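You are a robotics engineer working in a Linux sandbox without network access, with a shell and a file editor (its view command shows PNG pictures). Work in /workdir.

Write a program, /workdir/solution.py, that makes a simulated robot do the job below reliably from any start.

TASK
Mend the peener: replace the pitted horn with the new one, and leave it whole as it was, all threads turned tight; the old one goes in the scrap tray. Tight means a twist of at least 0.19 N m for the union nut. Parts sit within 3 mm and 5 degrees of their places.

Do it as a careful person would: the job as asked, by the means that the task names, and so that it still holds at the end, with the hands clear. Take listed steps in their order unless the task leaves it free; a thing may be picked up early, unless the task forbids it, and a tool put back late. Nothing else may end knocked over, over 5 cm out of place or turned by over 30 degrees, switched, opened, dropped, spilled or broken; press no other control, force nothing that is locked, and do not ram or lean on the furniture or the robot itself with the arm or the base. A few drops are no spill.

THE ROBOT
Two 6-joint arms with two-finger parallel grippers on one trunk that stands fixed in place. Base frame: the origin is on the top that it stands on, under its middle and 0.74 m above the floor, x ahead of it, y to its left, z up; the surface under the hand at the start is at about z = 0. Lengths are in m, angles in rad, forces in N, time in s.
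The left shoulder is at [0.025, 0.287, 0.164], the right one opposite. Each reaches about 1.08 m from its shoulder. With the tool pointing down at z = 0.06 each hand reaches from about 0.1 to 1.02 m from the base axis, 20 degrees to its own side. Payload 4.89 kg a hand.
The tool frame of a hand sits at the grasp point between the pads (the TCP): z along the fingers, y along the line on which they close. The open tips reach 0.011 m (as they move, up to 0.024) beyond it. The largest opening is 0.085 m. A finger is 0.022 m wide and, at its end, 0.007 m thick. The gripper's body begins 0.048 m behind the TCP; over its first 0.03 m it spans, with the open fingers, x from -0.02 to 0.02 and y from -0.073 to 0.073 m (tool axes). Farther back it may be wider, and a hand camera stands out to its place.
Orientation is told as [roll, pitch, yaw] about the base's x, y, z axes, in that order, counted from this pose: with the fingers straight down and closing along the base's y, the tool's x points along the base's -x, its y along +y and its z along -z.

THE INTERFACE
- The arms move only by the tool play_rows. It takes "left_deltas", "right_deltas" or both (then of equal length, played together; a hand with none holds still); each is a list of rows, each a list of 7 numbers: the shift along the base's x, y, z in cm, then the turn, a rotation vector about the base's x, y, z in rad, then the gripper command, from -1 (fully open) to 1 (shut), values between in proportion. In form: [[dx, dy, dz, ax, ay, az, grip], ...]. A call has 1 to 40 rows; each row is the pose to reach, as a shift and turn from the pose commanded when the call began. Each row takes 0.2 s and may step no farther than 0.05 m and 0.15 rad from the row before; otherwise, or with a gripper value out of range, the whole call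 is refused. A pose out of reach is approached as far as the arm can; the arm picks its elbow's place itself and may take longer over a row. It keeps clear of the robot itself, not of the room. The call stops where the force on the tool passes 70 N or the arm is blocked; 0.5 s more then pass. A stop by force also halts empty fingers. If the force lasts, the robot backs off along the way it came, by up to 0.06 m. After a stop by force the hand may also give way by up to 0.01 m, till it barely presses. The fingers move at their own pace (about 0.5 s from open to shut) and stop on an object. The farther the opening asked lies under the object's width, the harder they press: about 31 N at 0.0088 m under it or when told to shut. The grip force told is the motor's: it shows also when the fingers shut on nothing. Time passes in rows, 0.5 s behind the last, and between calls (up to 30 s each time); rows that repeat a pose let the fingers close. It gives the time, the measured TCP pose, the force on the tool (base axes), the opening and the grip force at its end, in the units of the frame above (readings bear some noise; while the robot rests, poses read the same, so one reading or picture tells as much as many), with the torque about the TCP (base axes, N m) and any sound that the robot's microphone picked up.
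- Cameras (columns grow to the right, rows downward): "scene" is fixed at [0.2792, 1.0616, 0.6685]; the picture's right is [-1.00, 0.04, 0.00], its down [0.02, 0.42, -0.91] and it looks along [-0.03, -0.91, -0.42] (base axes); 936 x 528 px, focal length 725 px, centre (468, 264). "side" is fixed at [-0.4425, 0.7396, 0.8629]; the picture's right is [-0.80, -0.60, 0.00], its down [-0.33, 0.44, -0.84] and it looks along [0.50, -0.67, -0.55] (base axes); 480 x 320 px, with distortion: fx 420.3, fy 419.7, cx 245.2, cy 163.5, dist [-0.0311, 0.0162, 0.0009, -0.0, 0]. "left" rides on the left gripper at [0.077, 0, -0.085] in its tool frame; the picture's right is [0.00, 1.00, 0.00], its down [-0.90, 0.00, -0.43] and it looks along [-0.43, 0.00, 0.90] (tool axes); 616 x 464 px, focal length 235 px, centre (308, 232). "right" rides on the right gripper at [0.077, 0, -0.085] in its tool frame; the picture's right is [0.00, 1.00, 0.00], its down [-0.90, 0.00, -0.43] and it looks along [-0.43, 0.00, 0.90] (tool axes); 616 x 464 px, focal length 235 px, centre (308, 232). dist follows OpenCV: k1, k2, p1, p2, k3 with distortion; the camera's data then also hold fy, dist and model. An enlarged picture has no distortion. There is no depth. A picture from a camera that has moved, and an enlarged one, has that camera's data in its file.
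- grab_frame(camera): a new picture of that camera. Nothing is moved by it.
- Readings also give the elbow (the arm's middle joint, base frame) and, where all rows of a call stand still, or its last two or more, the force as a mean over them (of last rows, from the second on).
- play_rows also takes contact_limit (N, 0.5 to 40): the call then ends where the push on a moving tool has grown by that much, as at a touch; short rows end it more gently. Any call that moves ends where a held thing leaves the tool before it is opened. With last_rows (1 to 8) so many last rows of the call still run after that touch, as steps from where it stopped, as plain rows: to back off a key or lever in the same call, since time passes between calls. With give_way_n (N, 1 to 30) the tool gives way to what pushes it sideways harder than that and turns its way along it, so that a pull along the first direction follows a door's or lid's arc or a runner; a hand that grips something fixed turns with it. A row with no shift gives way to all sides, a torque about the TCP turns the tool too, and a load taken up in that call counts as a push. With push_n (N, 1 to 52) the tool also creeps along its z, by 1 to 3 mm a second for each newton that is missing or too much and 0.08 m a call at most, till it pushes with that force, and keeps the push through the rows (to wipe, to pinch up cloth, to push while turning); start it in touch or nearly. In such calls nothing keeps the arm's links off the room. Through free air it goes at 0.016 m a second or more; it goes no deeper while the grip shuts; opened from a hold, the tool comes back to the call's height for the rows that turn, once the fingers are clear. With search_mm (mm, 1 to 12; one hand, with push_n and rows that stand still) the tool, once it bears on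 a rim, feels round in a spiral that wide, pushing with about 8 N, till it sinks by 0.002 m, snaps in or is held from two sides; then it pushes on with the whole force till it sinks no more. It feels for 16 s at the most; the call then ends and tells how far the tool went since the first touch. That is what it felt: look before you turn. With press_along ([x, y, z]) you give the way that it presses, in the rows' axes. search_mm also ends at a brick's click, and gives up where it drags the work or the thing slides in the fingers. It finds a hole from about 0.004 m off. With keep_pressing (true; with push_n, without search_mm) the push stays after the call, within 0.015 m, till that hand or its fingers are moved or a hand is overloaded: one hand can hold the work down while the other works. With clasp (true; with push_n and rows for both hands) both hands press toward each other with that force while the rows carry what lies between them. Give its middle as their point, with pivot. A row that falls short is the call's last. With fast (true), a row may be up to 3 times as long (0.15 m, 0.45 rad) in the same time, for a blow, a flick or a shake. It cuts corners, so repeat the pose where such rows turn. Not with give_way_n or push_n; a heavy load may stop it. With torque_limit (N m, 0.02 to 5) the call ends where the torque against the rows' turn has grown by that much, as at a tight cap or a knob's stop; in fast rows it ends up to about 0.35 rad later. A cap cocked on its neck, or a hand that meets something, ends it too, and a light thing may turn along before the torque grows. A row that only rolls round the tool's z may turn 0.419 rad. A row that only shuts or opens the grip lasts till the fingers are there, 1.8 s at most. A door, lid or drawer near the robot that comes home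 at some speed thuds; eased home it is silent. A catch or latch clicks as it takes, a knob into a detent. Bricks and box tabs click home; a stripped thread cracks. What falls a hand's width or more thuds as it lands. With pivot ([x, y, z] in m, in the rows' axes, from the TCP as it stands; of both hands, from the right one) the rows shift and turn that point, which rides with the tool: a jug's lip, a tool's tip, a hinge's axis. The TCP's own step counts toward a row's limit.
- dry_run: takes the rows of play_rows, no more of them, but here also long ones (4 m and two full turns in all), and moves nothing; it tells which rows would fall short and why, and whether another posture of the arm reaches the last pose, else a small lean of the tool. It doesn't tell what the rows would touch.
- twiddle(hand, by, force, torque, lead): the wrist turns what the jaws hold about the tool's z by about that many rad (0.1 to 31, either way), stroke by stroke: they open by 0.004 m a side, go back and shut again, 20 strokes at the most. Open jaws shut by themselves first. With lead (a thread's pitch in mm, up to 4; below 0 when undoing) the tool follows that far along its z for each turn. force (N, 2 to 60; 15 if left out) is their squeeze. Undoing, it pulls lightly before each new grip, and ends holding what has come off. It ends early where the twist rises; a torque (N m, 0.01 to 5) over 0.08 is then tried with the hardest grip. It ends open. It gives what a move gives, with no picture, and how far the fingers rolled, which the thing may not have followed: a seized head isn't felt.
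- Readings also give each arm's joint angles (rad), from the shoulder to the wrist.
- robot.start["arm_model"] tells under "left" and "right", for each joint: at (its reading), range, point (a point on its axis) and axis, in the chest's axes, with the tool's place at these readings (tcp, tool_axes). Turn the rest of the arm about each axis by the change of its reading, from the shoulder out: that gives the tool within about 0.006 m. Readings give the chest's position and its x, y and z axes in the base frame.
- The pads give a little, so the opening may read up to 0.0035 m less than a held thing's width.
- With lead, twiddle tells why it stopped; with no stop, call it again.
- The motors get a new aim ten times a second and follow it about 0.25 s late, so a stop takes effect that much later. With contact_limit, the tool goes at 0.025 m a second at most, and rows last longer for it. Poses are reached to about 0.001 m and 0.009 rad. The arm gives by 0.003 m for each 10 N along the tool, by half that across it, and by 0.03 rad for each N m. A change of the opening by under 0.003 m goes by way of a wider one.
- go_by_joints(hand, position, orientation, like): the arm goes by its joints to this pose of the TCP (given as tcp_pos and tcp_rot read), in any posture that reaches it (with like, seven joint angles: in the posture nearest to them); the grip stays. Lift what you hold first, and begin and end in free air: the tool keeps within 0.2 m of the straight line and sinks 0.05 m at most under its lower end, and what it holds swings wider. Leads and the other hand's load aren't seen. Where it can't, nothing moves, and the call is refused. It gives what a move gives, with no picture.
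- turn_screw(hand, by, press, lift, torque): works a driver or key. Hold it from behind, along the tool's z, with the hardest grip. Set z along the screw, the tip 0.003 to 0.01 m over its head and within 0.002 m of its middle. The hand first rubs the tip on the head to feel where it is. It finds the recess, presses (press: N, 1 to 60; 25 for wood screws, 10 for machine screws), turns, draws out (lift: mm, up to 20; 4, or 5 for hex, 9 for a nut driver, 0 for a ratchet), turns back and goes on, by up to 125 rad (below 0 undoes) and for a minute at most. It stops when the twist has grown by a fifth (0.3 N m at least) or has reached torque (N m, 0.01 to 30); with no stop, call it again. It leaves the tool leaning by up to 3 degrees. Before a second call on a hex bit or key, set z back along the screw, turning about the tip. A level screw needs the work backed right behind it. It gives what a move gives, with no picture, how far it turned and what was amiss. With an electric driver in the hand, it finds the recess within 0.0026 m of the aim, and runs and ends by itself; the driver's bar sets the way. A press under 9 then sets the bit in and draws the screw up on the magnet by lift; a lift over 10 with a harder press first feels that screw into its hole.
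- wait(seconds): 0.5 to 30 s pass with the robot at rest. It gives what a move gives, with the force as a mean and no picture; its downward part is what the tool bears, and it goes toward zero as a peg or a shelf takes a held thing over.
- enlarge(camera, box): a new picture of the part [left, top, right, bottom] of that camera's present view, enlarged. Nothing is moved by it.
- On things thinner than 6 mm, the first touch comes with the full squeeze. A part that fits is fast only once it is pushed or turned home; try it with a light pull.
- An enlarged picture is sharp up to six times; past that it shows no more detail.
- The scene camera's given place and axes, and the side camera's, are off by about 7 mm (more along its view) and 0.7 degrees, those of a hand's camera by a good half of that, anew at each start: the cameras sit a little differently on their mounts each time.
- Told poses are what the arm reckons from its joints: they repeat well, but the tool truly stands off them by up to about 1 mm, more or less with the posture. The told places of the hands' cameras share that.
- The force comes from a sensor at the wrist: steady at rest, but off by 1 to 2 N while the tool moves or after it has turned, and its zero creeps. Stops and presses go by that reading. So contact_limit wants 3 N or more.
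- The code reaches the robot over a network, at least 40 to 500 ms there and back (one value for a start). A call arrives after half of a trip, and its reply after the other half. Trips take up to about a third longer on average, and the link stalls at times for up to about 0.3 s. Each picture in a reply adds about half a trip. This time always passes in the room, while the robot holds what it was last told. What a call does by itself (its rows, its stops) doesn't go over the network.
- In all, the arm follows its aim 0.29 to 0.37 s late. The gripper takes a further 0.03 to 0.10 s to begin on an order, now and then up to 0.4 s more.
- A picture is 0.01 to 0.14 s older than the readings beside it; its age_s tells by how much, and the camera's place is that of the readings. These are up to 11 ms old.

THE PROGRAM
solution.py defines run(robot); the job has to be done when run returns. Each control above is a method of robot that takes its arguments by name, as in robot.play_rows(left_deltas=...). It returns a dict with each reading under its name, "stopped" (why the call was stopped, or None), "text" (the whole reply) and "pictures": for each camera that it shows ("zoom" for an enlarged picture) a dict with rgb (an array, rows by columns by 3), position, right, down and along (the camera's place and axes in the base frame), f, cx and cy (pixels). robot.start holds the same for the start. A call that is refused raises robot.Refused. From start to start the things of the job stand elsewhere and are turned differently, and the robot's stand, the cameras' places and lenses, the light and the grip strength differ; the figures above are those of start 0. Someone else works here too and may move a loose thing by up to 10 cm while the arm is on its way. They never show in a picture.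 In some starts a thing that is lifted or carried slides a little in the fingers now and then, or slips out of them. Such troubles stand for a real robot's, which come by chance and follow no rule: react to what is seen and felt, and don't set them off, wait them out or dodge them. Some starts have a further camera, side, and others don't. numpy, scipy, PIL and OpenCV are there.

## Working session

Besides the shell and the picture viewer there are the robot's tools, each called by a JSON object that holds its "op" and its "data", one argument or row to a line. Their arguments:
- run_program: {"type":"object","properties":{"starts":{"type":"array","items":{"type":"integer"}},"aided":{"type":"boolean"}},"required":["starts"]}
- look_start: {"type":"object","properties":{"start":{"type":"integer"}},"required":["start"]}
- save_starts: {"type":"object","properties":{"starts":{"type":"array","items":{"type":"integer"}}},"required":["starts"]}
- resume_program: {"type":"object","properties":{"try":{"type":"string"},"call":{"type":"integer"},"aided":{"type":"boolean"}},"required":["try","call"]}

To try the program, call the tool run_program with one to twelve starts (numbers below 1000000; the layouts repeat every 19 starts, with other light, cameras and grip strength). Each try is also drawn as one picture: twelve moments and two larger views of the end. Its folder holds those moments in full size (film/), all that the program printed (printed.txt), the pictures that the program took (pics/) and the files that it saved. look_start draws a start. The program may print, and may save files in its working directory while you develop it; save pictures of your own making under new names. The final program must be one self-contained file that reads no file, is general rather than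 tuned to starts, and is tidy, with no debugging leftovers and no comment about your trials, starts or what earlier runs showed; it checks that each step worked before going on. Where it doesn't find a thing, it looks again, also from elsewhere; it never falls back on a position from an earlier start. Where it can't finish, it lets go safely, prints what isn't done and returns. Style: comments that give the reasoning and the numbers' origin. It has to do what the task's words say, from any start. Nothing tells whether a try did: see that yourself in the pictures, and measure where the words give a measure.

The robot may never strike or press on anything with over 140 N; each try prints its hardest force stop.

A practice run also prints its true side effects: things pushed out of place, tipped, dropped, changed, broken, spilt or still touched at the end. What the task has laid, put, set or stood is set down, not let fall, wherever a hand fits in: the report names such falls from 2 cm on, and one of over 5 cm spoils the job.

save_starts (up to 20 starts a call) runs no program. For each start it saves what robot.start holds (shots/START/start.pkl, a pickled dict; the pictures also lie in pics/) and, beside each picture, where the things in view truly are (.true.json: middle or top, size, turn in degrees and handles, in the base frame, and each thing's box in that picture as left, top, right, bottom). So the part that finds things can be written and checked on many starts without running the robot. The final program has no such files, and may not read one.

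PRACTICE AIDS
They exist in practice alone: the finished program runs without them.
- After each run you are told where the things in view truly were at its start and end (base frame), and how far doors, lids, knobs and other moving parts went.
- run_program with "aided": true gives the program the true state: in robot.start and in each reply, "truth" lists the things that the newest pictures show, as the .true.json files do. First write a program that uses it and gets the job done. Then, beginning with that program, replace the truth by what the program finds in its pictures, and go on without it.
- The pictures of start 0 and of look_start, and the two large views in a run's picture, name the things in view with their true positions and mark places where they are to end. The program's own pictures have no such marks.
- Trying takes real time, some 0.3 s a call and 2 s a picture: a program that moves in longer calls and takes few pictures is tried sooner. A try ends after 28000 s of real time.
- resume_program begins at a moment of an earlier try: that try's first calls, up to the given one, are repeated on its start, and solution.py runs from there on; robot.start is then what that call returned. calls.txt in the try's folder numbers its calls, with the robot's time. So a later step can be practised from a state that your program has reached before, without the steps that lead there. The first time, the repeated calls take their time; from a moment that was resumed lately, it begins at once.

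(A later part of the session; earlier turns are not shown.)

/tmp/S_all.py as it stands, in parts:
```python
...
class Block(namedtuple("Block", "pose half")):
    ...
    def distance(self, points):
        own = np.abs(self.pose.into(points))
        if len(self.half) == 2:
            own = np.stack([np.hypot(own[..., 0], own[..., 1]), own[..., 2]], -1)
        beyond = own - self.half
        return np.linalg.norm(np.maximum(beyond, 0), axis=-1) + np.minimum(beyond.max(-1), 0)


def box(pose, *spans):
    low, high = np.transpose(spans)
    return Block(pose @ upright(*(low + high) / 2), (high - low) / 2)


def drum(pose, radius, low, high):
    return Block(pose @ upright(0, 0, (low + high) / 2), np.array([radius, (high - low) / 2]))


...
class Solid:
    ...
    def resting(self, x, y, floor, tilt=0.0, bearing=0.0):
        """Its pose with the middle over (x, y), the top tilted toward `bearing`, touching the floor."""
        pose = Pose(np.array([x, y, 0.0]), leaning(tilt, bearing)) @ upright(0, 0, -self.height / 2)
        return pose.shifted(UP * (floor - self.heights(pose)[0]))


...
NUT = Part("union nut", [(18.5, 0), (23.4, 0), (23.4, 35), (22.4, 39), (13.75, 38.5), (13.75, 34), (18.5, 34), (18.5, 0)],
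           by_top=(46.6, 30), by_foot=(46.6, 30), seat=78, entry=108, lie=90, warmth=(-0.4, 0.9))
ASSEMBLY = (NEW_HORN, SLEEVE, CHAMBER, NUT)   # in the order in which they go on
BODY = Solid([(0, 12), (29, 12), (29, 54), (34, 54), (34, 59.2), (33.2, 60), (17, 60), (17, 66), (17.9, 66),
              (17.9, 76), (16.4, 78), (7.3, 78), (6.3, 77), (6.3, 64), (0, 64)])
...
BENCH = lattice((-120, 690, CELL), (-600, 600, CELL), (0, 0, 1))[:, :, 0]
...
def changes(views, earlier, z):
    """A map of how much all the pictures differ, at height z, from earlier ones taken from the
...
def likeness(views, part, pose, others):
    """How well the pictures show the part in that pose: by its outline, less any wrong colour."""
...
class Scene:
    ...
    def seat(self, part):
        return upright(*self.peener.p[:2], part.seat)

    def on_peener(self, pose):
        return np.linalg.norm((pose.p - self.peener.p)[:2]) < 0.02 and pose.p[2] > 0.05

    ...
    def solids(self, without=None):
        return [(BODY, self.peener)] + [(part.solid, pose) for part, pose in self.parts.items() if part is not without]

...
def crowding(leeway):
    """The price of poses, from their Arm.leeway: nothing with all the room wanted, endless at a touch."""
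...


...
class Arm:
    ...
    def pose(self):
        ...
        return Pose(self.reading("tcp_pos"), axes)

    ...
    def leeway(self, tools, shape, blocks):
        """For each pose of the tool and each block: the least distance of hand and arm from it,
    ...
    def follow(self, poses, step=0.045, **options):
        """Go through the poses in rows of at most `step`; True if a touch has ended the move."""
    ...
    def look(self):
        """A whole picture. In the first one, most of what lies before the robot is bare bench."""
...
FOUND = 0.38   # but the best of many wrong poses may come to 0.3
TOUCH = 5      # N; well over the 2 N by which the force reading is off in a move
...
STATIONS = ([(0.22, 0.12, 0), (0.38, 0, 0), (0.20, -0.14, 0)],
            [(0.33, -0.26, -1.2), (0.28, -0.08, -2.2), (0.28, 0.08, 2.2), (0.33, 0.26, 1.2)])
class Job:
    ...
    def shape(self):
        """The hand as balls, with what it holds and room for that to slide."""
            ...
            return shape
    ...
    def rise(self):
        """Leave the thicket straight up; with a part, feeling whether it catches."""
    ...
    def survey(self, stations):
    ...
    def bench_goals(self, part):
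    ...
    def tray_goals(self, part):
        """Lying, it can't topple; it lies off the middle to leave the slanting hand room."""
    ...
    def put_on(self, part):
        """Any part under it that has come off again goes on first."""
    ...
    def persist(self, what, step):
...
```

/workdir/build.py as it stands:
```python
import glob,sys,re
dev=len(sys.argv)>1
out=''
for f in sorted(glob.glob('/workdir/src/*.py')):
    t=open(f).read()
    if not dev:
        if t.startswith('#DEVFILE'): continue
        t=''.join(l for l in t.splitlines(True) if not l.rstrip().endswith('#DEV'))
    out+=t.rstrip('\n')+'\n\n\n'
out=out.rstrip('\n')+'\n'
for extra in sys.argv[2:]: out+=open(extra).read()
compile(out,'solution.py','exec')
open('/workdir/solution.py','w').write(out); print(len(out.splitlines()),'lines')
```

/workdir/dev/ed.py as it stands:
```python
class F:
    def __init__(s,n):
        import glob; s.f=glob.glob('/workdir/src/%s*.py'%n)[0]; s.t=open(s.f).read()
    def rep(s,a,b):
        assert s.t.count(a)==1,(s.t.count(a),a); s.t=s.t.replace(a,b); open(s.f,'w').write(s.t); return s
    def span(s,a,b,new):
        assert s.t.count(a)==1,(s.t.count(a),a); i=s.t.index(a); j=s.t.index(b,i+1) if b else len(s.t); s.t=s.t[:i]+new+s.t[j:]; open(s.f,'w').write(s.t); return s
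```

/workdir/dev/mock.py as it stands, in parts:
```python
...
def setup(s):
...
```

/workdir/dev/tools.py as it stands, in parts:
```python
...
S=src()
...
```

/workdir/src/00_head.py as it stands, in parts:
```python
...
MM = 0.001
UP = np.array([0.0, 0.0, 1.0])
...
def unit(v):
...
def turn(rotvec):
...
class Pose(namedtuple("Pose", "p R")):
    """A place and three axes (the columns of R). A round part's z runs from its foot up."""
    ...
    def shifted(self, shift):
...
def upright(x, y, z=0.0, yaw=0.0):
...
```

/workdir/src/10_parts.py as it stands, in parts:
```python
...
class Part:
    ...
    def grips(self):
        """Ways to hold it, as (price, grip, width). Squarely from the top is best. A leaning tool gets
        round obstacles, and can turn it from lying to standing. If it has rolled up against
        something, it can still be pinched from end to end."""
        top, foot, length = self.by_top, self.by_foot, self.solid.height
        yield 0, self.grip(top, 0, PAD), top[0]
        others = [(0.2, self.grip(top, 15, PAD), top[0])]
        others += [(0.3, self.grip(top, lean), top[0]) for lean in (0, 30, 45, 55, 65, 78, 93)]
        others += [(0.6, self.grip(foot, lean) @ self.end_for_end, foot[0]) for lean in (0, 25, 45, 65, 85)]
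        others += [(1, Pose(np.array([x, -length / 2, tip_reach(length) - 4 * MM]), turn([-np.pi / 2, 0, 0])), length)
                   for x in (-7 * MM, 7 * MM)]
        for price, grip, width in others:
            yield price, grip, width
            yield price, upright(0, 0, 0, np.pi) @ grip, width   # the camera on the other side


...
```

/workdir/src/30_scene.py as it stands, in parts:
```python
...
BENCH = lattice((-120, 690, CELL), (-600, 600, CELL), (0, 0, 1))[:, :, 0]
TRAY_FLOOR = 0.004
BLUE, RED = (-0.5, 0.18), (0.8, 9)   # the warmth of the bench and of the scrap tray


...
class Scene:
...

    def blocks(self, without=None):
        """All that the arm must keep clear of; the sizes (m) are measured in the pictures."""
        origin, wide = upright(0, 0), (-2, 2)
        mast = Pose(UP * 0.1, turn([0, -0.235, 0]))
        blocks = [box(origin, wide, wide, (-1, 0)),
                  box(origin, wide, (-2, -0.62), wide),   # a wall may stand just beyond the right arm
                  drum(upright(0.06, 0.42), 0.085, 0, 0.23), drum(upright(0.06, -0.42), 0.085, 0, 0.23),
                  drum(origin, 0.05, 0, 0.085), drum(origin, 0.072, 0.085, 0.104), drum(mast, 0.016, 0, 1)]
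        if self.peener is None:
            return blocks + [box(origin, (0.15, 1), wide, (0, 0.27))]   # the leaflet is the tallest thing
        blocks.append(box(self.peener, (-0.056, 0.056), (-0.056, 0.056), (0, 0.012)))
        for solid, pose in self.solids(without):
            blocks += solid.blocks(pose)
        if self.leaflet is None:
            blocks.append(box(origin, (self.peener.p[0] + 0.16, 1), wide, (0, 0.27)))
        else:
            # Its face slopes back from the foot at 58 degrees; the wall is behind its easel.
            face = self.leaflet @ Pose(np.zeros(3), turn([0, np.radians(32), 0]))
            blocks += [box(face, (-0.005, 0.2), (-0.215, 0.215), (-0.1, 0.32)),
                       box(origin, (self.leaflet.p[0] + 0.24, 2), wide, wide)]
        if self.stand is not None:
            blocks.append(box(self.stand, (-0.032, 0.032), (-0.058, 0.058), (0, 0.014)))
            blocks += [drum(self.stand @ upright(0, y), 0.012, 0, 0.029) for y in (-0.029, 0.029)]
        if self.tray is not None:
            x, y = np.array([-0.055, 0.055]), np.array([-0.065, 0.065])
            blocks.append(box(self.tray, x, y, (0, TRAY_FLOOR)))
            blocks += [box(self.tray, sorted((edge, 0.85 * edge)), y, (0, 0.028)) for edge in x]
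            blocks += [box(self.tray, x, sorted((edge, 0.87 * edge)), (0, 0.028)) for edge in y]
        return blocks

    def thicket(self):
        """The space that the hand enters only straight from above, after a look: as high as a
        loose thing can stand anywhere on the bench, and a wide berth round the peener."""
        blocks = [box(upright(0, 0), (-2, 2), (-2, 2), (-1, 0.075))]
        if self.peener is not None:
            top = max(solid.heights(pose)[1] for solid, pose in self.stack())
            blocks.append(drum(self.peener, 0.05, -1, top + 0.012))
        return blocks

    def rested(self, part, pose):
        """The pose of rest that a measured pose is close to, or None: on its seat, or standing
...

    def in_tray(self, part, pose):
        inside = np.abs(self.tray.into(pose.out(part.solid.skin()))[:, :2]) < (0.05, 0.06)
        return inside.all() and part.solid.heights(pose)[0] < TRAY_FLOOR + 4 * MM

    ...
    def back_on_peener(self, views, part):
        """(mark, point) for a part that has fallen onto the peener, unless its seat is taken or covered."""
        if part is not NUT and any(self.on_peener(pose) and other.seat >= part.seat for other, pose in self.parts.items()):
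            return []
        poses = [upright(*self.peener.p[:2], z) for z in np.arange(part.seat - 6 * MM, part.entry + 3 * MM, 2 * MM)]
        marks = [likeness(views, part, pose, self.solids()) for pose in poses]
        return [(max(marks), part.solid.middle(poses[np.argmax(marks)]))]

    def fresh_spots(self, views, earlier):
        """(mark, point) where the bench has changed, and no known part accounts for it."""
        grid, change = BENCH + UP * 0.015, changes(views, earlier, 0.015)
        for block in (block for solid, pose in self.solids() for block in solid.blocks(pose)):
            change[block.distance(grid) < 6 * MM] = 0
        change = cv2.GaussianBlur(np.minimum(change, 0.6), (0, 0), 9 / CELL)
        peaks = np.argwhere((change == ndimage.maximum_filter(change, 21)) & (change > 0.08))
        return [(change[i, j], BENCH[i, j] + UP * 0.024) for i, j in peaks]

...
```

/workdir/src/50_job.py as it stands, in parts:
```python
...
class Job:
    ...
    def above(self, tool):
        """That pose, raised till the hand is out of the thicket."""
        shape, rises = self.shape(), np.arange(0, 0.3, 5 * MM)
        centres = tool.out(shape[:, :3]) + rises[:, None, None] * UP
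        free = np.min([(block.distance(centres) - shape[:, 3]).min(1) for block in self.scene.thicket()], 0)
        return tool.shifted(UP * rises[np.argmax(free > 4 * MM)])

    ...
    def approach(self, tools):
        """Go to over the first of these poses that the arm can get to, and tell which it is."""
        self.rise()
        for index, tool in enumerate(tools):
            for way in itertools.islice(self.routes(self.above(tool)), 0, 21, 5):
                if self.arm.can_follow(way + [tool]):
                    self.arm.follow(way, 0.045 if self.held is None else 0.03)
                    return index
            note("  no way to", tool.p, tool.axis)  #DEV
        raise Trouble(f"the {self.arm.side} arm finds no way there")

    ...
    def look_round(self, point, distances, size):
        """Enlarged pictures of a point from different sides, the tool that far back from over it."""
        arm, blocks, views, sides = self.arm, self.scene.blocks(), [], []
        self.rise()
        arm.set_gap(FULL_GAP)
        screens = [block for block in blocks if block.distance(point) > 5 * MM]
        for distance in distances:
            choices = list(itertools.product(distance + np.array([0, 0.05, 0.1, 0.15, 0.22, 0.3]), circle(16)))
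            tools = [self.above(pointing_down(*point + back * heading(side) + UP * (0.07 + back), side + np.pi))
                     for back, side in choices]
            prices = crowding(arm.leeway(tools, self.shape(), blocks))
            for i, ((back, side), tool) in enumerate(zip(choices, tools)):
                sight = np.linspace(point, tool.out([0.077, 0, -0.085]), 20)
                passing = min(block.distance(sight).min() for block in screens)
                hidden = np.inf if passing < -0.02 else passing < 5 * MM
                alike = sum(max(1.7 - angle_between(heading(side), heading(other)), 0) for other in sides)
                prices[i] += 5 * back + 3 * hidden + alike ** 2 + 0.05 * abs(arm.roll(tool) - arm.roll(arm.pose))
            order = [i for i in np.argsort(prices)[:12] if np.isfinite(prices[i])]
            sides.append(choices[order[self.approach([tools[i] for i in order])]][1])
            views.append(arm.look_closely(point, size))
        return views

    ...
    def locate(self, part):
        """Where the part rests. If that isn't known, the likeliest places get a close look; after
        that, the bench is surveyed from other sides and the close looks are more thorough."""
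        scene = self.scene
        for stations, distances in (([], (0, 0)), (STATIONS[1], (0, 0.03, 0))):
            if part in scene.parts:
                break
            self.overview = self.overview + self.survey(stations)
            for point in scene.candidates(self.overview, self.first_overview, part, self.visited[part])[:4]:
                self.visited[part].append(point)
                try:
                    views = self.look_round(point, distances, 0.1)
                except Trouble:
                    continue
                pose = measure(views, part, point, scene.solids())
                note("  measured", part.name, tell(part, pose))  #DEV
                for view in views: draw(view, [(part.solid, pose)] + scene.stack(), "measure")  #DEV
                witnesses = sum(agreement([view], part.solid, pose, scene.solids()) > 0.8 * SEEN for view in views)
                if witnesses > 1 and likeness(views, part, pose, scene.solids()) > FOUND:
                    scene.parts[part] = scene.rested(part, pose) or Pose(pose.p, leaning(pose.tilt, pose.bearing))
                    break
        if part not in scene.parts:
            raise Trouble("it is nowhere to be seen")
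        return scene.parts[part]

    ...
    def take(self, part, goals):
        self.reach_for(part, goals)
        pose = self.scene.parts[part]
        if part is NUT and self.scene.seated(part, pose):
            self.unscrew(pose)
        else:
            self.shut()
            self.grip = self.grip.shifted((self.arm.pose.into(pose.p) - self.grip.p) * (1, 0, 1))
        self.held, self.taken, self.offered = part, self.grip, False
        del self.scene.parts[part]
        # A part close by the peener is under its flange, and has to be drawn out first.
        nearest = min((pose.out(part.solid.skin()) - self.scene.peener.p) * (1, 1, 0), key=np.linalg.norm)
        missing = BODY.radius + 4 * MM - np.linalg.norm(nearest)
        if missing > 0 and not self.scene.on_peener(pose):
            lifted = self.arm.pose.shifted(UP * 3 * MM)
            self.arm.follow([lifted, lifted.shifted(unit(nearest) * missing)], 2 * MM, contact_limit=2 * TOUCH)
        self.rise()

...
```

```bash
cd /workdir && ls runs | tail -8; grep -E "candidate|measured|likeness|TROUBLE|plan|==|TEST" runs/018_start137/log.txt | tail -90 | cut -c1-170
```

```text
017_start38
017_start51
018_start120
018_start125
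018_start134
018_start135
018_start137
018_start147
     likeness union nut 0.63 warmth 0.24
TROUBLE putting on the union nut the part has slipped out of the fingers
== putting on the union nut 937.5 cpu 239
  candidate union nut 0.55 0.55 [ 0.0765 -0.0405  0.024 ]
  candidate union nut 0.54 0.54 [ 0.222  -0.0165  0.024 ]
  candidate union nut 0.57 0.47 [ 0.2835 -0.0195  0.024 ]
  candidate union nut 0.57 0.45 [ 0.2685 -0.1545  0.024 ]
  measured union nut mid [ 0.0741 -0.0286  0.0096] foot 0.0044 tilt 74.6 bearing -144
  measured union nut mid [ 0.236  -0.0263  0.0384] foot 0.0333 tilt 75.0 bearing 87
  measured union nut mid [ 0.2693 -0.0187  0.0021] foot -0.0028 tilt 75.3 bearing 87
  measured union nut mid [ 0.279  -0.144   0.0062] foot 0.0060 tilt 89.3 bearing 87
  candidate union nut 0.55 0.45 [ 0.0765 -0.0405  0.024 ]
  candidate union nut 0.54 0.44 [ 0.222  -0.0165  0.024 ]
  candidate union nut 0.41 0.41 [ 0.2985 -0.117   0.024 ]
  candidate union nut 0.58 0.38 [0.0495 0.33   0.024 ]
  measured union nut mid [ 0.0677 -0.0381  0.0231] foot 0.0231 tilt 89.9 bearing -53
     likeness union nut 0.47 warmth -0.02
TROUBLE putting on the union nut no hand can get at it
== putting on the union nut 1062.3 cpu 288
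  candidate union nut 0.54 0.44 [ 0.2235 -0.0165  0.024 ]
  candidate union nut 0.41 0.41 [ 0.2985 -0.117   0.024 ]
  candidate union nut 0.58 0.38 [0.0495 0.33   0.024 ]
  candidate union nut 0.57 0.37 [ 0.2835 -0.0195  0.024 ]
  measured union nut mid [ 0.2123 -0.0295  0.0439] foot 0.0383 tilt 73.3 bearing -94
  measured union nut mid [ 0.3106 -0.1279  0.016 ] foot 0.0153 tilt 88.0 bearing -11
  measured union nut mid [0.0363 0.3277 0.041 ] foot 0.0406 tilt 88.9 bearing -120
  measured union nut mid [ 0.2728 -0.02    0.0239] foot 0.0242 tilt 90.8 bearing 86
  candidate union nut 0.56 0.36 [0.018 0.51  0.024]
  candidate union nut 0.56 0.36 [ 0.0765 -0.0405  0.024 ]
  candidate union nut 0.57 0.35 [ 0.2685 -0.1545  0.024 ]
  candidate union nut 0.5 0.35 [0.015  0.4575 0.024 ]
  measured union nut mid [0.0302 0.5067 0.0416] foot 0.0463 tilt 103.9 bearing 169
     likeness union nut 0.36 warmth 0.40
  measured union nut mid [ 0.0675 -0.0382  0.023 ] foot 0.0230 tilt 90.1 bearing -53
     likeness union nut 0.48 warmth -0.01
TROUBLE putting on the union nut no hand can get at it
== putting on the union nut 1235.9 cpu 351
  candidate union nut 0.57 0.35 [ 0.267  -0.1545  0.024 ]
  candidate union nut 0.54 0.34 [ 0.2235 -0.0165  0.024 ]
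  candidate union nut 0.52 0.32 [0.1375 0.1789 0.0365]
  candidate union nut 0.42 0.32 [ 0.2985 -0.117   0.024 ]
  measured union nut mid [ 0.2789 -0.1438  0.0067] foot 0.0063 tilt 89.0 bearing 87
  measured union nut mid [ 0.2347 -0.0183  0.0071] foot 0.0024 tilt 75.8 bearing 86
  measured union nut mid [0.1339 0.1797 0.0218] foot 0.0246 tilt 98.3 bearing -180
     likeness union nut 0.40 warmth 0.32
TROUBLE putting on the union nut no hand can get at it
== putting on the union nut 1305.1 cpu 376
  candidate union nut 0.49 0.34 [0.0165 0.4575 0.024 ]
  candidate union nut 0.54 0.32 [0.0615 0.549  0.024 ]
  candidate union nut 0.31 0.31 [ 0.246  -0.1005  0.024 ]
  candidate union nut 0.5 0.3 [0.1375 0.1135 0.0364]
  measured union nut mid [0.003  0.4602 0.0406] foot 0.0365 tilt 78.0 bearing 63
  measured union nut mid [ 0.2367 -0.092   0.0341] foot 0.0382 tilt 102.2 bearing 168
  measured union nut mid [0.1344 0.1212 0.0297] foot 0.0287 tilt 87.1 bearing 0
  candidate union nut 0.58 0.28 [0.0495 0.33   0.024 ]
  candidate union nut 0.57 0.27 [ 0.2835 -0.0195  0.024 ]
  candidate union nut 0.55 0.26 [0.021 0.507 0.024]
  candidate union nut 0.57 0.25 [ 0.27   -0.1545  0.024 ]
  measured union nut mid [0.038  0.3419 0.045 ] foot 0.0453 tilt 90.9 bearing -108
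  measured union nut mid [ 0.2803 -0.0134  0.0044] foot 0.0039 tilt 88.3 bearing 86
     likeness union nut 0.33 warmth 0.05
  measured union nut mid [0.0282 0.5114 0.0445] foot 0.0492 tilt 103.9 bearing 168
     likeness union nut 0.35 warmth 0.40
  measured union nut mid [ 0.2795 -0.1441  0.0052] foot 0.0054 tilt 90.5 bearing -93
TROUBLE putting on the union nut it is nowhere to be seen
== putting on the union nut 1509.6 cpu 454
  candidate union nut 0.41 0.31 [ 0.2985 -0.117   0.024 ]
  candidate union nut 0.51 0.26 [0.0135 0.4575 0.024 ]
  candidate union nut 0.55 0.25 [ 0.0765 -0.0405  0.024 ]
  candidate union nut 0.55 0.25 [ 0.222 -0.018  0.024]
  measured union nut mid [ 0.2862 -0.1202  0.0406] foot 0.0410 tilt 91.3 bearing -3
  measured union nut mid [0.0046 0.4557 0.043 ] foot 0.0487 tilt 107.1 bearing -96
  measured union nut mid [ 0.0757 -0.0299  0.0158] foot 0.0107 tilt 74.9 bearing -133
  measured union nut mid [ 0.2293 -0.017   0.003 ] foot -0.0019 tilt 75.5 bearing 86
  candidate union nut 0.39 0.23 [ 0.585 -0.054  0.024]
  candidate union nut 0.45 0.22 [0.63  0.42  0.024]
  candidate union nut 0.41 0.21 [ 0.2985 -0.117   0.024 ]
  candidate union nut 0.31 0.21 [ 0.246  -0.1005  0.024 ]
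  measured union nut mid [ 0.5987 -0.0501  0.0297] foot 0.0342 tilt 103.3 bearing 71
  measured union nut mid [ 0.2859 -0.1259  0.0386] foot 0.0389 tilt 91.1 bearing -3
  measured union nut mid [ 0.2424 -0.0866  0.0265] foot 0.0255 tilt 87.0 bearing 170
TROUBLE putting on the union nut it is nowhere to be seen
== putting on the union nut 1698.0 cpu 527
  candidate union nut 0.55 0.23 [0.063  0.5505 0.024 ]
  candidate union nut 0.52 0.22 [0.1376 0.1791 0.0365]
  candidate union nut 0.21 0.21 [0.1753 0.1489 0.1255]
  candidate union nut 0.2 0.2 [ 0.4125 -0.0165  0.024 ]
  measured union nut mid [0.1344 0.1788 0.0319] foot 0.0310 tilt 87.3 bearing 0
     likeness union nut 0.45 warmth 0.32
TROUBLE putting on the union nut no hand can get at it
```

```bash
cd /workdir/dev && cat > e35.py <<'EOF'
from ed import F
s=F('30')
s.rep('''            # Its face slopes back from the foot at 58 degrees; the wall is behind its easel.
            face = self.leaflet @ Pose(np.zeros(3), turn([0, np.radians(32), 0]))
            blocks += [box(face, (-0.005, 0.2), (-0.215, 0.215), (-0.1, 0.32)),
                       box(origin, (self.leaflet.p[0] + 0.24, 2), wide, wide)]
''','''            blocks += [self.easel(5 * MM), box(origin, (self.leaflet.p[0] + 0.24, 2), wide, wide)]   # and the wall
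''')
s.rep('''    def blocks(self, without=None):
''','''    def easel(self, margin):
        """The leaflet as a block. Its face slopes back from the foot at 58 degrees."""
        face = self.leaflet @ Pose(np.zeros(3), turn([0, np.radians(32), 0]))
        return box(face, (-margin, 0.2), (-0.21 - margin, 0.21 + margin), (-0.1, 0.32))

    def blocks(self, without=None):
''')
s.rep('''drum(origin, 0.05, 0, 0.085), drum(origin, 0.072, 0.085, 0.104)''','''drum(origin, 0.05, 0, 0.085), drum(origin, MAST_FLANGE, 0.085, 0.104)''')
s.rep('''TRAY_FLOOR = 0.004
''','''TRAY_FLOOR = 0.004
MAST_FLANGE = 0.072   # the radius of the disc on the foot of the robot's mast
''')
s.rep('''        loose thing can stand anywhere on the bench, and a wide berth round the peener."""''',
'''        loose thing can stand anywhere on the bench, and a wide berth round the peener and the leaflet."""''')
s.rep('''            blocks.append(drum(self.peener, 0.05, -1, top + 0.012))
''','''            blocks.append(drum(self.peener, 0.05, -1, top + 0.012))
        if self.leaflet is not None:
            blocks.append(self.easel(0.03))
''')
s.rep('''    def in_tray(self, part, pose):
''','''    def sunk(self, part, pose):
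        """Whether in that pose it would reach well into something solid."""
        skin = pose.out(part.solid.skin())
        return not self.on_peener(pose) and min(block.distance(skin).min() for block in self.blocks(part)) < -4 * MM

    def in_tray(self, part, pose):
''')
s.rep('''        """(mark, point) for a part that has fallen onto the peener, unless its seat is taken or covered."""''',
'''        """(mark, point) for a part that has fallen onto the peener, unless its seat is taken or covered.
        From afar it shows badly there, so that place always deserves a close look."""''')
s.rep('''[(max(marks), part''','''[(max(*marks, 0.25), part''')
s.span('''        """(mark, point) where the bench has changed''','''        change = cv2.GaussianBlur''','''        """(mark, point) where the bench has changed, and no known thing accounts for it."""
        change = changes(views, earlier, 0.015)
        for block in self.blocks():
            change[block.distance(BENCH + UP * 0.021) < 6 * MM] = 0   # that spares the plate and the stand
''')
j=F('50')
j.rep('np.arange(0, 0.3, 5 * MM)','np.arange(0, 0.4, 5 * MM)')
j.rep('''        screens = [block for block in blocks if block.distance(point) > 5 * MM]
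''','''        screens = [block for block in blocks if min(block.distance(point), np.hypot(*(block.pose.p - point)[:2])) > 5 * MM]
''')
j.rep('''            prices = crowding(arm.leeway(tools, self.shape(), blocks))
''','''            leeway = arm.leeway(tools, self.shape(), blocks)
            prices = np.where(leeway.min(1) > 0.6, crowding(leeway), np.inf)   # it goes there fast, not feeling its way
''')
j.rep('''                if witnesses > 1 and likeness(views, part, pose, scene.solids()) > FOUND:
''','''                if witnesses > 1 and likeness(views, part, pose, scene.solids()) > FOUND + 0.1 * scene.sunk(part, pose):
''')
j.span('''        # A part close by the peener is under''','''        self.rise()

    def place''','''        # A part close by the peener or the mast is under a flange, and has to be drawn out first.
        for centre, radius in ((self.scene.peener.p, BODY.radius), (np.zeros(3), MAST_FLANGE)):
            nearest = min((pose.out(part.solid.skin()) - centre) * (1, 1, 0), key=np.linalg.norm)
            missing = radius + 4 * MM - np.linalg.norm(nearest)
            if missing > 0 and not self.scene.on_peener(pose):
                lifted = self.arm.pose.shifted(UP * 3 * MM)
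                self.arm.follow([lifted, lifted.shifted(unit(nearest) * missing)], 2 * MM, contact_limit=2 * TOUCH)
''')
p=F('10')
p.rep('''        something, it can still be pinched from end to end."""''','''        something, it can still be pinched from end to end, or by the tip of one."""''')
p.rep('''        for price, grip, width in others:
''','''        others += [(1.5, self.grip((width, 10 * MM), 50) @ flip, width)
                   for width, flip in ((top[0], upright(0, 0)), (foot[0], self.end_for_end)) if self.solid.section[0, 0]]
        for price, grip, width in others:
''')
EOF
python3 e35.py && cd .. && python3 build.py dev && cd dev && cat > t17.py <<'EOF'
from mock import *
j=setup(4); sc=j.scene
for p in (S.NUT,S.CHAMBER,S.SLEEVE): sc.parts[p]=j.bench_goals(p)[0][1]
sc.parts[S.OLD_HORN]=j.tray_goals(S.OLD_HORN)[0][1]
for p in S.ASSEMBLY[:3]: sc.parts[p]=sc.seat(p)
sc.parts[S.NUT]=S.NUT.solid.resting(.0677,-.0381,0,S.NUT.lie,np.radians(-53)); j.survey(S.STATIONS[0])
j.persist('x',lambda:j.put_on(S.NUT))
EOF
python3 t17.py 2>&1 | tail -12; nproc
```

```text
1741 lines
== x 39.8 cpu 2
  plan union nut left 2.84 lean 50
     points 0
     seated at 0.0 [ 0. -0.  0.]
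2
```

```bash
cd /workdir/dev && cat > e36.py <<'EOF'
from ed import F
p=F('10')
p.rep('''        others += [(1.5, self.grip((width, 10 * MM), 50) @ flip, width)
                   for width, flip in ((top[0], upright(0, 0)), (foot[0], self.end_for_end)) if self.solid.section[0, 0]]
''','''        others.append((1.5, self.grip((top[0], 10 * MM), 50), top[0]))
        if foot[0] == top[0]:
            others.append((1.5, others[-1][1] @ self.end_for_end, foot[0]))
''')
EOF
python3 e36.py && cd .. && python3 build.py dev && cd dev && (python3 mock.py > /tmp/mock.txt 2>&1 &  timeout 500 python3 t10.py 77 30 > /tmp/t10.txt 2>&1; wait); grep -E "END|FAIL|TROUBLE|Error" /tmp/mock.txt | tr '\n' ' '; grep -c OK /tmp/t10.txt; grep -A1 -E "FAIL|Error" /tmp/t10.txt | cut -c1-260
```

```text
1742 lines
END 431.80000000000047 END 460.40000000000043 END 438.20000000000056 END 425.6000000000005 END 430.6000000000004 END 436.4000000000005 END 428.6000000000005 END 447.2000000000004 END 433.80000000000047 END 427.00000000000057 END 426.6000000000004 END 438.40000000000055 END 431.00000000000045 END 429.00000000000045 END 427.6000000000004 END 429.8000000000005 END 429.60000000000053 END 435.00000000000045 END 427.6000000000005 30
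```

```bash
cd /workdir && python3 build.py dev dev/x_odd.py
```

```text
1767 lines
```

{"op": "run_program", "data": {
  "starts": [135,137,147,120,156,162],
  "aided": true
}}

```text
start 135: the program ran to its end; ended at 820 s after 453 calls; force stops 0; side effects: none; picture: runs/019_start135/film.png
truly, at the start (base frame, m): horn middle [0.264, 0.176, 0.011], turned 61.0 degrees; shot chamber middle [0.225, 0.05, 0.121], turned -90.0 degrees; union nut middle [0.225, 0.05, 0.092], turned -90.0 degrees; scrap tray top [0.295, -0.17, 0.004], turned -90.0 degrees; leaflet middle [0.505, -0.043, 0.133], turned -87.0 degrees; sleeve carton middle [0.59, 0.63, 0.03], turned -83.0 degrees; scrap tray middle [0.295, -0.17, 0.014], turned -90.0 degrees
truly, at the end (base frame, m): horn middle [0.225, 0.05, 0.093], turned -88.0 degrees; shot chamber middle [0.225, 0.05, 0.121], turned -34.0 degrees; union nut middle [0.225, 0.05, 0.092], turned -5.0 degrees; pitted horn middle [0.292, -0.158, 0.016], turned 178.0 degrees; scrap tray top [0.295, -0.17, 0.004], turned -90.0 degrees; scrap tray middle [0.295, -0.17, 0.014], turned -90.0 degrees; leaflet middle [0.505, -0.043, 0.133], turned -87.0 degrees
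While taking off the union nut: no hand can get at it.
While taking off the union nut: no hand can get at it.
While putting on the guide sleeve: it has stopped 18 mm over its seat.
The union nut is down, and has taken a twist of 0.32 N m.
The peener is mended, and the pitted horn is in the scrap tray.

start 137: the program ran to its end; ended at 1062 s after 501 calls; force stops 0; side effects: guide on the floor; picture: runs/019_start137/film.png
truly, at the start (base frame, m): horn middle [0.293, 0.273, 0.028], turned 102.0 degrees; shot chamber middle [0.175, 0.15, 0.121], turned -90.0 degrees; union nut middle [0.175, 0.15, 0.092], turned -90.0 degrees; scrap tray top [0.245, -0.07, 0.004], turned -90.0 degrees; leaflet middle [0.442, 0.117, 0.133], turned -86.0 degrees; scrap tray middle [0.245, -0.07, 0.014], turned -90.0 degrees; sleeve carton middle [0.54, 0.73, 0.03], turned -83.0 degrees; horn stand middle [0.235, 0.35, 0.015], turned -90.0 degrees
truly, at the end (base frame, m): horn middle [0.175, 0.15, 0.093], turned 102.0 degrees; shot chamber middle [0.176, 0.15, 0.117], turned 1.0 degrees; union nut middle [0.175, 0.15, 0.092], turned 41.0 degrees; pitted horn middle [0.241, -0.06, 0.016], turned 5.0 degrees; scrap tray top [0.245, -0.07, 0.004], turned -90.0 degrees; scrap tray middle [0.245, -0.07, 0.014], turned -90.0 degrees; leaflet middle [0.463, 0.118, 0.133], turned -87.0 degrees
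While taking off the shot chamber: the part has slipped out of the fingers.
While putting on the guide sleeve: the part has slipped out of the fingers.
While putting on the shot chamber: it isn't where it was.
While putting on the union nut: it has stopped 24 mm over its seat.
While putting on the union nut: the part has slipped out of the fingers.
The union nut is down, and has taken a twist of 0.31 N m.
The peener is mended, and the pitted horn is in the scrap tray.

start 147: the program ran to its end; ended at 841 s after 435 calls; force stops 0; side effects: none; picture: runs/019_start147/film.png
truly, at the start (base frame, m): horn middle [0.323, 0.269, 0.042], turned -137.0 degrees; shot chamber middle [0.325, 0.05, 0.121], turned -90.0 degrees; union nut middle [0.325, 0.05, 0.092], turned -90.0 degrees; pitted horn middle [0.325, 0.05, 0.093], turned -90.0 degrees; scrap tray top [0.395, -0.17, 0.004], turned -90.0 degrees; leaflet middle [0.604, -0.009, 0.133], turned -86.0 degrees; scrap tray middle [0.395, -0.17, 0.014], turned -90.0 degrees; horn stand middle [0.306, 0.231, 0.015], turned -74.0 degrees
truly, at the end (base frame, m): horn middle [0.325, 0.05, 0.093], turned -136.0 degrees; shot chamber middle [0.325, 0.051, 0.121], turned 127.0 degrees; union nut middle [0.325, 0.05, 0.092], turned 10.0 degrees; pitted horn middle [0.399, -0.158, 0.016], turned 11.0 degrees; scrap tray top [0.395, -0.17, 0.004], turned -90.0 degrees; scrap tray middle [0.395, -0.17, 0.014], turned -90.0 degrees; leaflet middle [0.604, -0.009, 0.133], turned -86.0 degrees; horn stand middle [0.306, 0.231, 0.015], turned -74.0 degrees
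While taking off the union nut: no hand can get at it.
The union nut is down, and has taken a twist of 0.33 N m.
The peener is mended, and the pitted horn is in the scrap tray.

start 120: the program ran to its end; ended at 730 s after 413 calls; force stops 0; side effects: none; picture: runs/019_start120/film.png
truly, at the start (base frame, m): horn middle [0.353, 0.129, 0.028], turned 45.0 degrees; shot chamber middle [0.225, 0.05, 0.121], turned -90.0 degrees; union nut middle [0.225, 0.05, 0.092], turned -90.0 degrees; scrap tray top [0.295, -0.17, 0.004], turned -90.0 degrees; leaflet middle [0.51, 0.112, 0.133], turned -82.0 degrees; horn stand middle [0.285, 0.25, 0.015], turned -90.0 degrees; scrap tray middle [0.295, -0.17, 0.014], turned -90.0 degrees
truly, at the end (base frame, m): horn middle [0.225, 0.05, 0.093], turned 45.0 degrees; shot chamber middle [0.226, 0.05, 0.121], turned 153.0 degrees; union nut middle [0.225, 0.05, 0.092], turned 4.0 degrees; pitted horn middle [0.294, -0.161, 0.015], turned 4.0 degrees; scrap tray top [0.295, -0.17, 0.004], turned -90.0 degrees; scrap tray middle [0.295, -0.17, 0.014], turned -90.0 degrees; leaflet middle [0.51, 0.112, 0.133], turned -82.0 degrees
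While taking off the union nut: no hand can get at it.
The union nut is down, and has taken a twist of 0.32 N m.
The peener is mended, and the pitted horn is in the scrap tray.

start 156: the program ran to its end; ended at 967 s after 494 calls; force stops 0; side effects: none; picture: runs/019_start156/film.png
truly, at the start (base frame, m): horn middle [0.293, 0.273, 0.028], turned 102.0 degrees; shot chamber middle [0.175, 0.15, 0.121], turned -90.0 degrees; union nut middle [0.175, 0.15, 0.092], turned -90.0 degrees; pitted horn middle [0.175, 0.15, 0.093], turned -90.0 degrees; scrap tray top [0.245, -0.07, 0.004], turned -90.0 degrees; leaflet middle [0.442, 0.117, 0.133], turned -86.0 degrees; sleeve carton middle [0.54, 0.73, 0.03], turned -83.0 degrees; scrap tray middle [0.245, -0.07, 0.014], turned -90.0 degrees; horn stand middle [0.235, 0.35, 0.015], turned -90.0 degrees
truly, at the end (base frame, m): horn middle [0.175, 0.15, 0.093], turned 102.0 degrees; shot chamber middle [0.175, 0.15, 0.121], turned 15.0 degrees; union nut middle [0.175, 0.15, 0.092], turned 6.0 degrees; pitted horn middle [0.245, -0.059, 0.015], turned -153.0 degrees; scrap tray top [0.245, -0.07, 0.004], turned -90.0 degrees; scrap tray middle [0.245, -0.07, 0.014], turned -90.0 degrees; leaflet middle [0.442, 0.117, 0.133], turned -86.0 degrees
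While taking off the union nut: no hand can get at it.
While taking off the union nut: no hand can get at it.
While taking off the union nut: no hand can get at it.
While putting on the union nut: it isn't where it was.
While putting on the union nut: it isn't where it was.
The union nut is down, and has taken a twist of 0.34 N m.
The peener is mended, and the pitted horn is in the scrap tray.

start 162: the program ran to its end; ended at 685 s after 383 calls; force stops 0; side effects: none; picture: runs/019_start162/film.png
truly, at the start (base frame, m): horn middle [0.36, 0.222, 0.028], turned -132.0 degrees; shot chamber middle [0.275, 0.1, 0.121], turned -90.0 degrees; union nut middle [0.275, 0.1, 0.092], turned -90.0 degrees; pitted horn middle [0.275, 0.1, 0.093], turned -90.0 degrees; scrap tray top [0.345, -0.12, 0.004], turned -90.0 degrees; leaflet middle [0.544, 0.082, 0.133], turned -99.0 degrees; scrap tray middle [0.345, -0.12, 0.014], turned -90.0 degrees; horn stand middle [0.335, 0.3, 0.015], turned -90.0 degrees; sleeve carton middle [0.64, 0.68, 0.03], turned -83.0 degrees
truly, at the end (base frame, m): horn middle [0.275, 0.1, 0.093], turned -131.0 degrees; guide sleeve middle [0.275, 0.099, 0.089], turned 78.0 degrees; shot chamber middle [0.275, 0.1, 0.121], turned -55.0 degrees; union nut middle [0.275, 0.1, 0.092], turned 11.0 degrees; pitted horn middle [0.348, -0.108, 0.016], turned -180.0 degrees; scrap tray top [0.345, -0.12, 0.004], turned -90.0 degrees; scrap tray middle [0.345, -0.12, 0.014], turned -90.0 degrees; leaflet middle [0.544, 0.082, 0.133], turned -99.0 degrees
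While taking off the union nut: no hand can get at it.
The union nut is down, and has taken a twist of 0.31 N m.
The peener is mended, and the pitted horn is in the scrap tray.
```

```bash
cd /workdir && grep -n -E "candidate|measured|likeness|TROUBLE|plan|==|TEST|SOUND|seated|things" runs/019_start137/log.txt | cut -c1-190 | sed -n 1,200p; grep -n -E "TRUTH (leaflet|guide)" runs/019_start137/full.txt | cut -c1-150
```

```text
1:== finding the peener 0.0 cpu 0
5:things ('tray', (array([ 0.246, -0.072]), 0)) ('leaflet', (array([0.348 , 0.1155]), 4)) ('stand', (array([0.2355, 0.348 ]), 0)) ('plate', (array([0.1725, 0.144 ]), 0))
6:== finding the new horn 39.5 cpu 6
7:  candidate new horn 0.49 0.49 [0.294  0.2726 0.0274]
8:  candidate new horn 0.25 0.25 [0.144  0.1882 0.0235]
9:  candidate new horn 0.2 0.2 [0.2356 0.2946 0.0247]
10:  candidate new horn 0.12 0.12 [0.1249 0.1559 0.0408]
11:  measured new horn mid [0.2948 0.2726 0.0271] foot -0.0004 tilt 0.2 bearing -145
12:     likeness new horn 0.66 warmth 0.28
13:  plan new horn left 0.06 lean 0
14:== taking off the union nut 60.5 cpu 16
15:  plan union nut left 8.29 lean 0
17:     likeness union nut 0.59 warmth 0.28
19:     likeness union nut 0.55 warmth 0.20
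25:     likeness union nut 0.66 warmth 0.26
26:== taking off the shot chamber 177.8 cpu 18
27:  plan shot chamber left 2.52 lean 55
29:     likeness shot chamber 0.73 warmth 1.36
31:     likeness shot chamber 0.65 warmth 1.30
35:   SOUND 88 ['heard: thud']
36:TROUBLE taking off the shot chamber the part has slipped out of the fingers
37:== taking off the shot chamber 211.6 cpu 21
38:things ('tray', (array([ 0.246, -0.072]), 0)) ('leaflet', (array([0.348, 0.117]), 4)) ('stand', (array([0.2355, 0.348 ]), 0)) ('plate', (array([0.1725, 0.1455]), 0))
39:  candidate shot chamber 0.57 0.57 [0.291 0.162 0.024]
40:  candidate shot chamber 0.25 0.25 [0.1757 0.1491 0.1167]
41:  candidate shot chamber 0.23 0.23 [ 0.289  -0.0263  0.0194]
42:  candidate shot chamber 0.22 0.22 [ 0.2136 -0.1234  0.0214]
43:  measured shot chamber mid [0.2905 0.1602 0.0153] foot 0.0180 tilt 97.3 bearing -109
44:     likeness shot chamber 0.62 warmth 1.56
45:  TEST turn over shot chamber
46:  plan shot chamber left 2.34 lean 115
48:     likeness shot chamber 0.71 warmth 1.95
50:     likeness shot chamber 0.70 warmth 1.69
56:     likeness shot chamber 0.81 warmth 1.79
57:== taking off the guide sleeve 287.5 cpu 36
58:  plan guide sleeve left 2.21 lean 65
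60:     likeness guide sleeve 0.63 warmth 0.45
62:     likeness guide sleeve 0.69 warmth 0.45
68:     likeness guide sleeve 0.64 warmth 0.44
69:== scrapping the pitted horn 325.6 cpu 39
70:  plan pitted horn left 2.25 lean 45
72:     likeness pitted horn 0.71 warmth 0.69
74:     likeness pitted horn 0.62 warmth 0.64
80:     likeness pitted horn 0.73 warmth 0.71
81:== putting on the new horn 362.7 cpu 42
82:  plan new horn left 0.05 lean 0
84:     likeness new horn 0.67 warmth 0.37
86:     likeness new horn 0.62 warmth 0.41
91:     seated at 0.1 [0.2764 0.1871 0.154 ]
93:     likeness new horn 0.67 warmth 0.34
94:== putting on the guide sleeve 405.6 cpu 44
95:  TEST forget guide sleeve mid [ 0.0894 -0.1491  0.0172] foot 0.0172 tilt 90.0 bearing 47
96:  TEST other arm
99:things ('tray', (array([ 0.2445, -0.072 ]), 0)) ('leaflet', (array([0.3465, 0.1095]), 4)) ('stand', (array([0.234, 0.348]), 0)) ('plate', (array([0.1695, 0.147 ]), 0))
100:  candidate guide sleeve 0.57 0.56 [ 0.0885 -0.15    0.024 ]
101:  candidate guide sleeve 0.52 0.52 [0.045  0.3135 0.024 ]
102:  candidate guide sleeve 0.54 0.44 [0.018 0.522 0.024]
103:  candidate guide sleeve 0.54 0.42 [0.063  0.5505 0.024 ]
104:  measured guide sleeve mid [ 0.0895 -0.1503  0.0137] foot 0.0134 tilt 88.8 bearing -134
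105:     likeness guide sleeve 0.66 warmth 0.42
106:  plan guide sleeve left 3.37 lean 65
108:     likeness guide sleeve 0.68 warmth 0.37
110:     likeness guide sleeve 0.72 warmth 0.39
111:TROUBLE putting on the guide sleeve the part has slipped out of the fingers
112:== putting on the guide sleeve 497.0 cpu 62
113:   SOUND 232 ['heard: thud']
114:things ('tray', (array([ 0.246, -0.072]), 0)) ('leaflet', (array([0.348 , 0.1155]), 4)) ('stand', (array([0.2355, 0.348 ]), 0)) ('plate', (array([0.1725, 0.1455]), 0))
115:  candidate guide sleeve 0.25 0.25 [0.1755 0.1489 0.0887]
116:  candidate guide sleeve 0.24 0.24 [0.1665 0.0135 0.024 ]
117:  candidate guide sleeve 0.22 0.22 [0.1274 0.1081 0.0294]
118:  candidate guide sleeve 0.21 0.21 [0.3   0.27  0.024]
119:  measured guide sleeve mid [0.1764 0.1487 0.0688] foot 0.0582 tilt 1.7 bearing 93
120:     likeness guide sleeve 0.51 warmth 0.43
121:== putting on the shot chamber 529.0 cpu 75
122:  TEST forget shot chamber mid [0.1492 0.03   0.0207] foot 0.0414 tilt 180.0 bearing -90
123:things ('tray', (array([ 0.246, -0.072]), 0)) ('leaflet', (array([0.3495, 0.1095]), 4)) ('stand', (array([0.2355, 0.348 ]), 0)) ('plate', (array([0.1725, 0.1455]), 0))
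124:  candidate shot chamber 0.66 0.66 [0.1499 0.0304 0.0217]
125:  candidate shot chamber 0.25 0.25 [0.1755 0.1489 0.1407]
126:  candidate shot chamber 0.22 0.22 [ 0.2828 -0.1229  0.0227]
127:  candidate shot chamber 0.22 0.22 [0.3   0.27  0.024]
128:  measured shot chamber mid [0.1496 0.0296 0.0205] foot 0.0412 tilt 179.7 bearing -41
129:     likeness shot chamber 0.81 warmth 2.28
130:  plan shot chamber left 15.04 lean 155
132:     likeness shot chamber 0.79 warmth 2.06
134:     likeness shot chamber 0.77 warmth 2.50
140:     likeness shot chamber 0.70 warmth 1.44
141:== putting on the shot chamber 609.3 cpu 93
142:  plan shot chamber left 1.87 lean 45
144:     likeness shot chamber 0.66 warmth 1.90
146:     likeness shot chamber 0.62 warmth 1.79
150:     likeness guide sleeve 0.37 warmth 0.43
154:     seated at -4.3 [ 0.4401  0.5479 -4.2293]
156:     likeness shot chamber 0.25 warmth 1.24
157:TROUBLE putting on the shot chamber it isn't where it was
158:== putting on the shot chamber 664.4 cpu 95
159:things ('tray', (array([ 0.246, -0.072]), 0)) ('leaflet', (array([0.3495, 0.111 ]), 4)) ('stand', (array([0.2355, 0.348 ]), 0)) ('plate', (array([0.1725, 0.1455]), 0))
160:  candidate shot chamber 0.45 0.45 [0.1763 0.1496 0.1167]
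161:  candidate shot chamber 0.23 0.23 [ 0.2893 -0.0266  0.0191]
162:  candidate shot chamber 0.21 0.21 [0.3   0.27  0.024]
163:  candidate shot chamber 0.19 0.19 [ 0.2141 -0.0799  0.0226]
164:  measured shot chamber mid [0.1764 0.1488 0.1169] foot 0.0962 tilt 0.7 bearing -81
165:     likeness shot chamber 0.80 warmth 1.60
166:== putting on the union nut 699.4 cpu 111
167:  TEST forget union nut mid [0.2846 0.06   0.0195] foot 0.0000 tilt 0.0 bearing 0
168:things ('tray', (array([ 0.246, -0.072]), 0)) ('leaflet', (array([0.348 , 0.1155]), 4)) ('stand', (array([0.2355, 0.348 ]), 0)) ('plate', (array([0.171 , 0.1485]), 0))
169:  candidate union nut 0.61 0.61 [0.2847 0.0604 0.0187]
170:  candidate union nut 0.32 0.32 [0.1362 0.1625 0.0333]
171:  candidate union nut 0.3 0.3 [0.1361 0.1153 0.0367]
172:  candidate union nut 0.25 0.25 [0.1763 0.1496 0.1235]
173:  measured union nut mid [0.2848 0.0596 0.0201] foot 0.0006 tilt 0.5 bearing -170
174:     likeness union nut 0.59 warmth 0.26
175:  plan union nut left 0.05 lean 0
177:     likeness union nut 0.60 warmth 0.25
179:     likeness union nut 0.52 warmth 0.24
183:     likeness shot chamber 0.69 warmth 1.67
186:     seated at 24.2 [-0.5604 -0.1281 24.2102]
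187:TROUBLE putting on the union nut it has stopped 24 mm over its seat
188:== putting on the union nut 780.7 cpu 132
194:     likeness union nut 0.68 warmth 0.26
195:== putting on the union nut 804.0 cpu 132
196:  plan union nut left 0.04 lean 0
198:     likeness union nut 0.67 warmth 0.25
200:     likeness union nut 0.51 warmth 0.24
202:   SOUND 389 ['heard: thud']
203:TROUBLE putting on the union nut the part has slipped out of the fingers
204:== putting on the union nut 826.1 cpu 134
205:things ('tray', (array([ 0.2445, -0.072 ]), 0)) ('leaflet', (array([0.369 , 0.1185]), 2)) ('stand', (array([0.2355, 0.348 ]), 0)) ('plate', (array([0.171, 0.147]), 0))
206:  candidate union nut 0.55 0.55 [0.3465 0.1365 0.024 ]
207:  candidate union nut 0.5 0.5 [0.342  0.2745 0.024 ]
208:  candidate union nut 0.38 0.38 [ 0.3615 -0.0165  0.024 ]
209:  candidate union nut 0.37 0.37 [ 0.363  -0.0555  0.024 ]
210:  measured union nut mid [0.3462 0.1461 0.0238] foot 0.0239 tilt 90.3 bearing -177
211:     likeness union nut 0.54 warmth -0.00
212:  plan union nut left 2.24 lean 55
214:     likeness union nut 0.65 warmth 0.24
216:     likeness union nut 0.66 warmth 0.28
220:     likeness shot chamber 0.68 warmth 2.16
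223:     seated at 0.2 [-0.6727  0.325   0.3592]
225:     likeness union nut 0.64 warmth 0.28
226:== tightening the union nut 907.9 cpu 152
227:  plan union nut left 0.04 lean 0
229:     likeness union nut 0.63 warmth 0.29
231:     likeness union nut 0.59 warmth 0.20
241:     likeness union nut 0.63 warmth 0.30
242:== checking on the pitted horn 1036.2 cpu 152
243:things ('tray', (array([ 0.2445, -0.072 ]), 0)) ('leaflet', (array([0.3705, 0.1185]), 2)) ('stand', (array([0.2355, 0.348 ]), 0)) ('plate', (array([0.1725, 0.144 ]), 0))
245:     likeness pitted horn 0.73 warmth 0.70
6:   TRUTH leaflet [0.442, 0.117, 0.133] z[0.0, 0.265] y-86.0 t0
84:   TRUTH guide sleeve [0.175, 0.15, 0.089] z[0.078, 0.1] y-90.0 t0
607:   TRUTH leaflet [0.463, 0.118, 0.133] z[0.0, 0.265] y-87.0 t0
```

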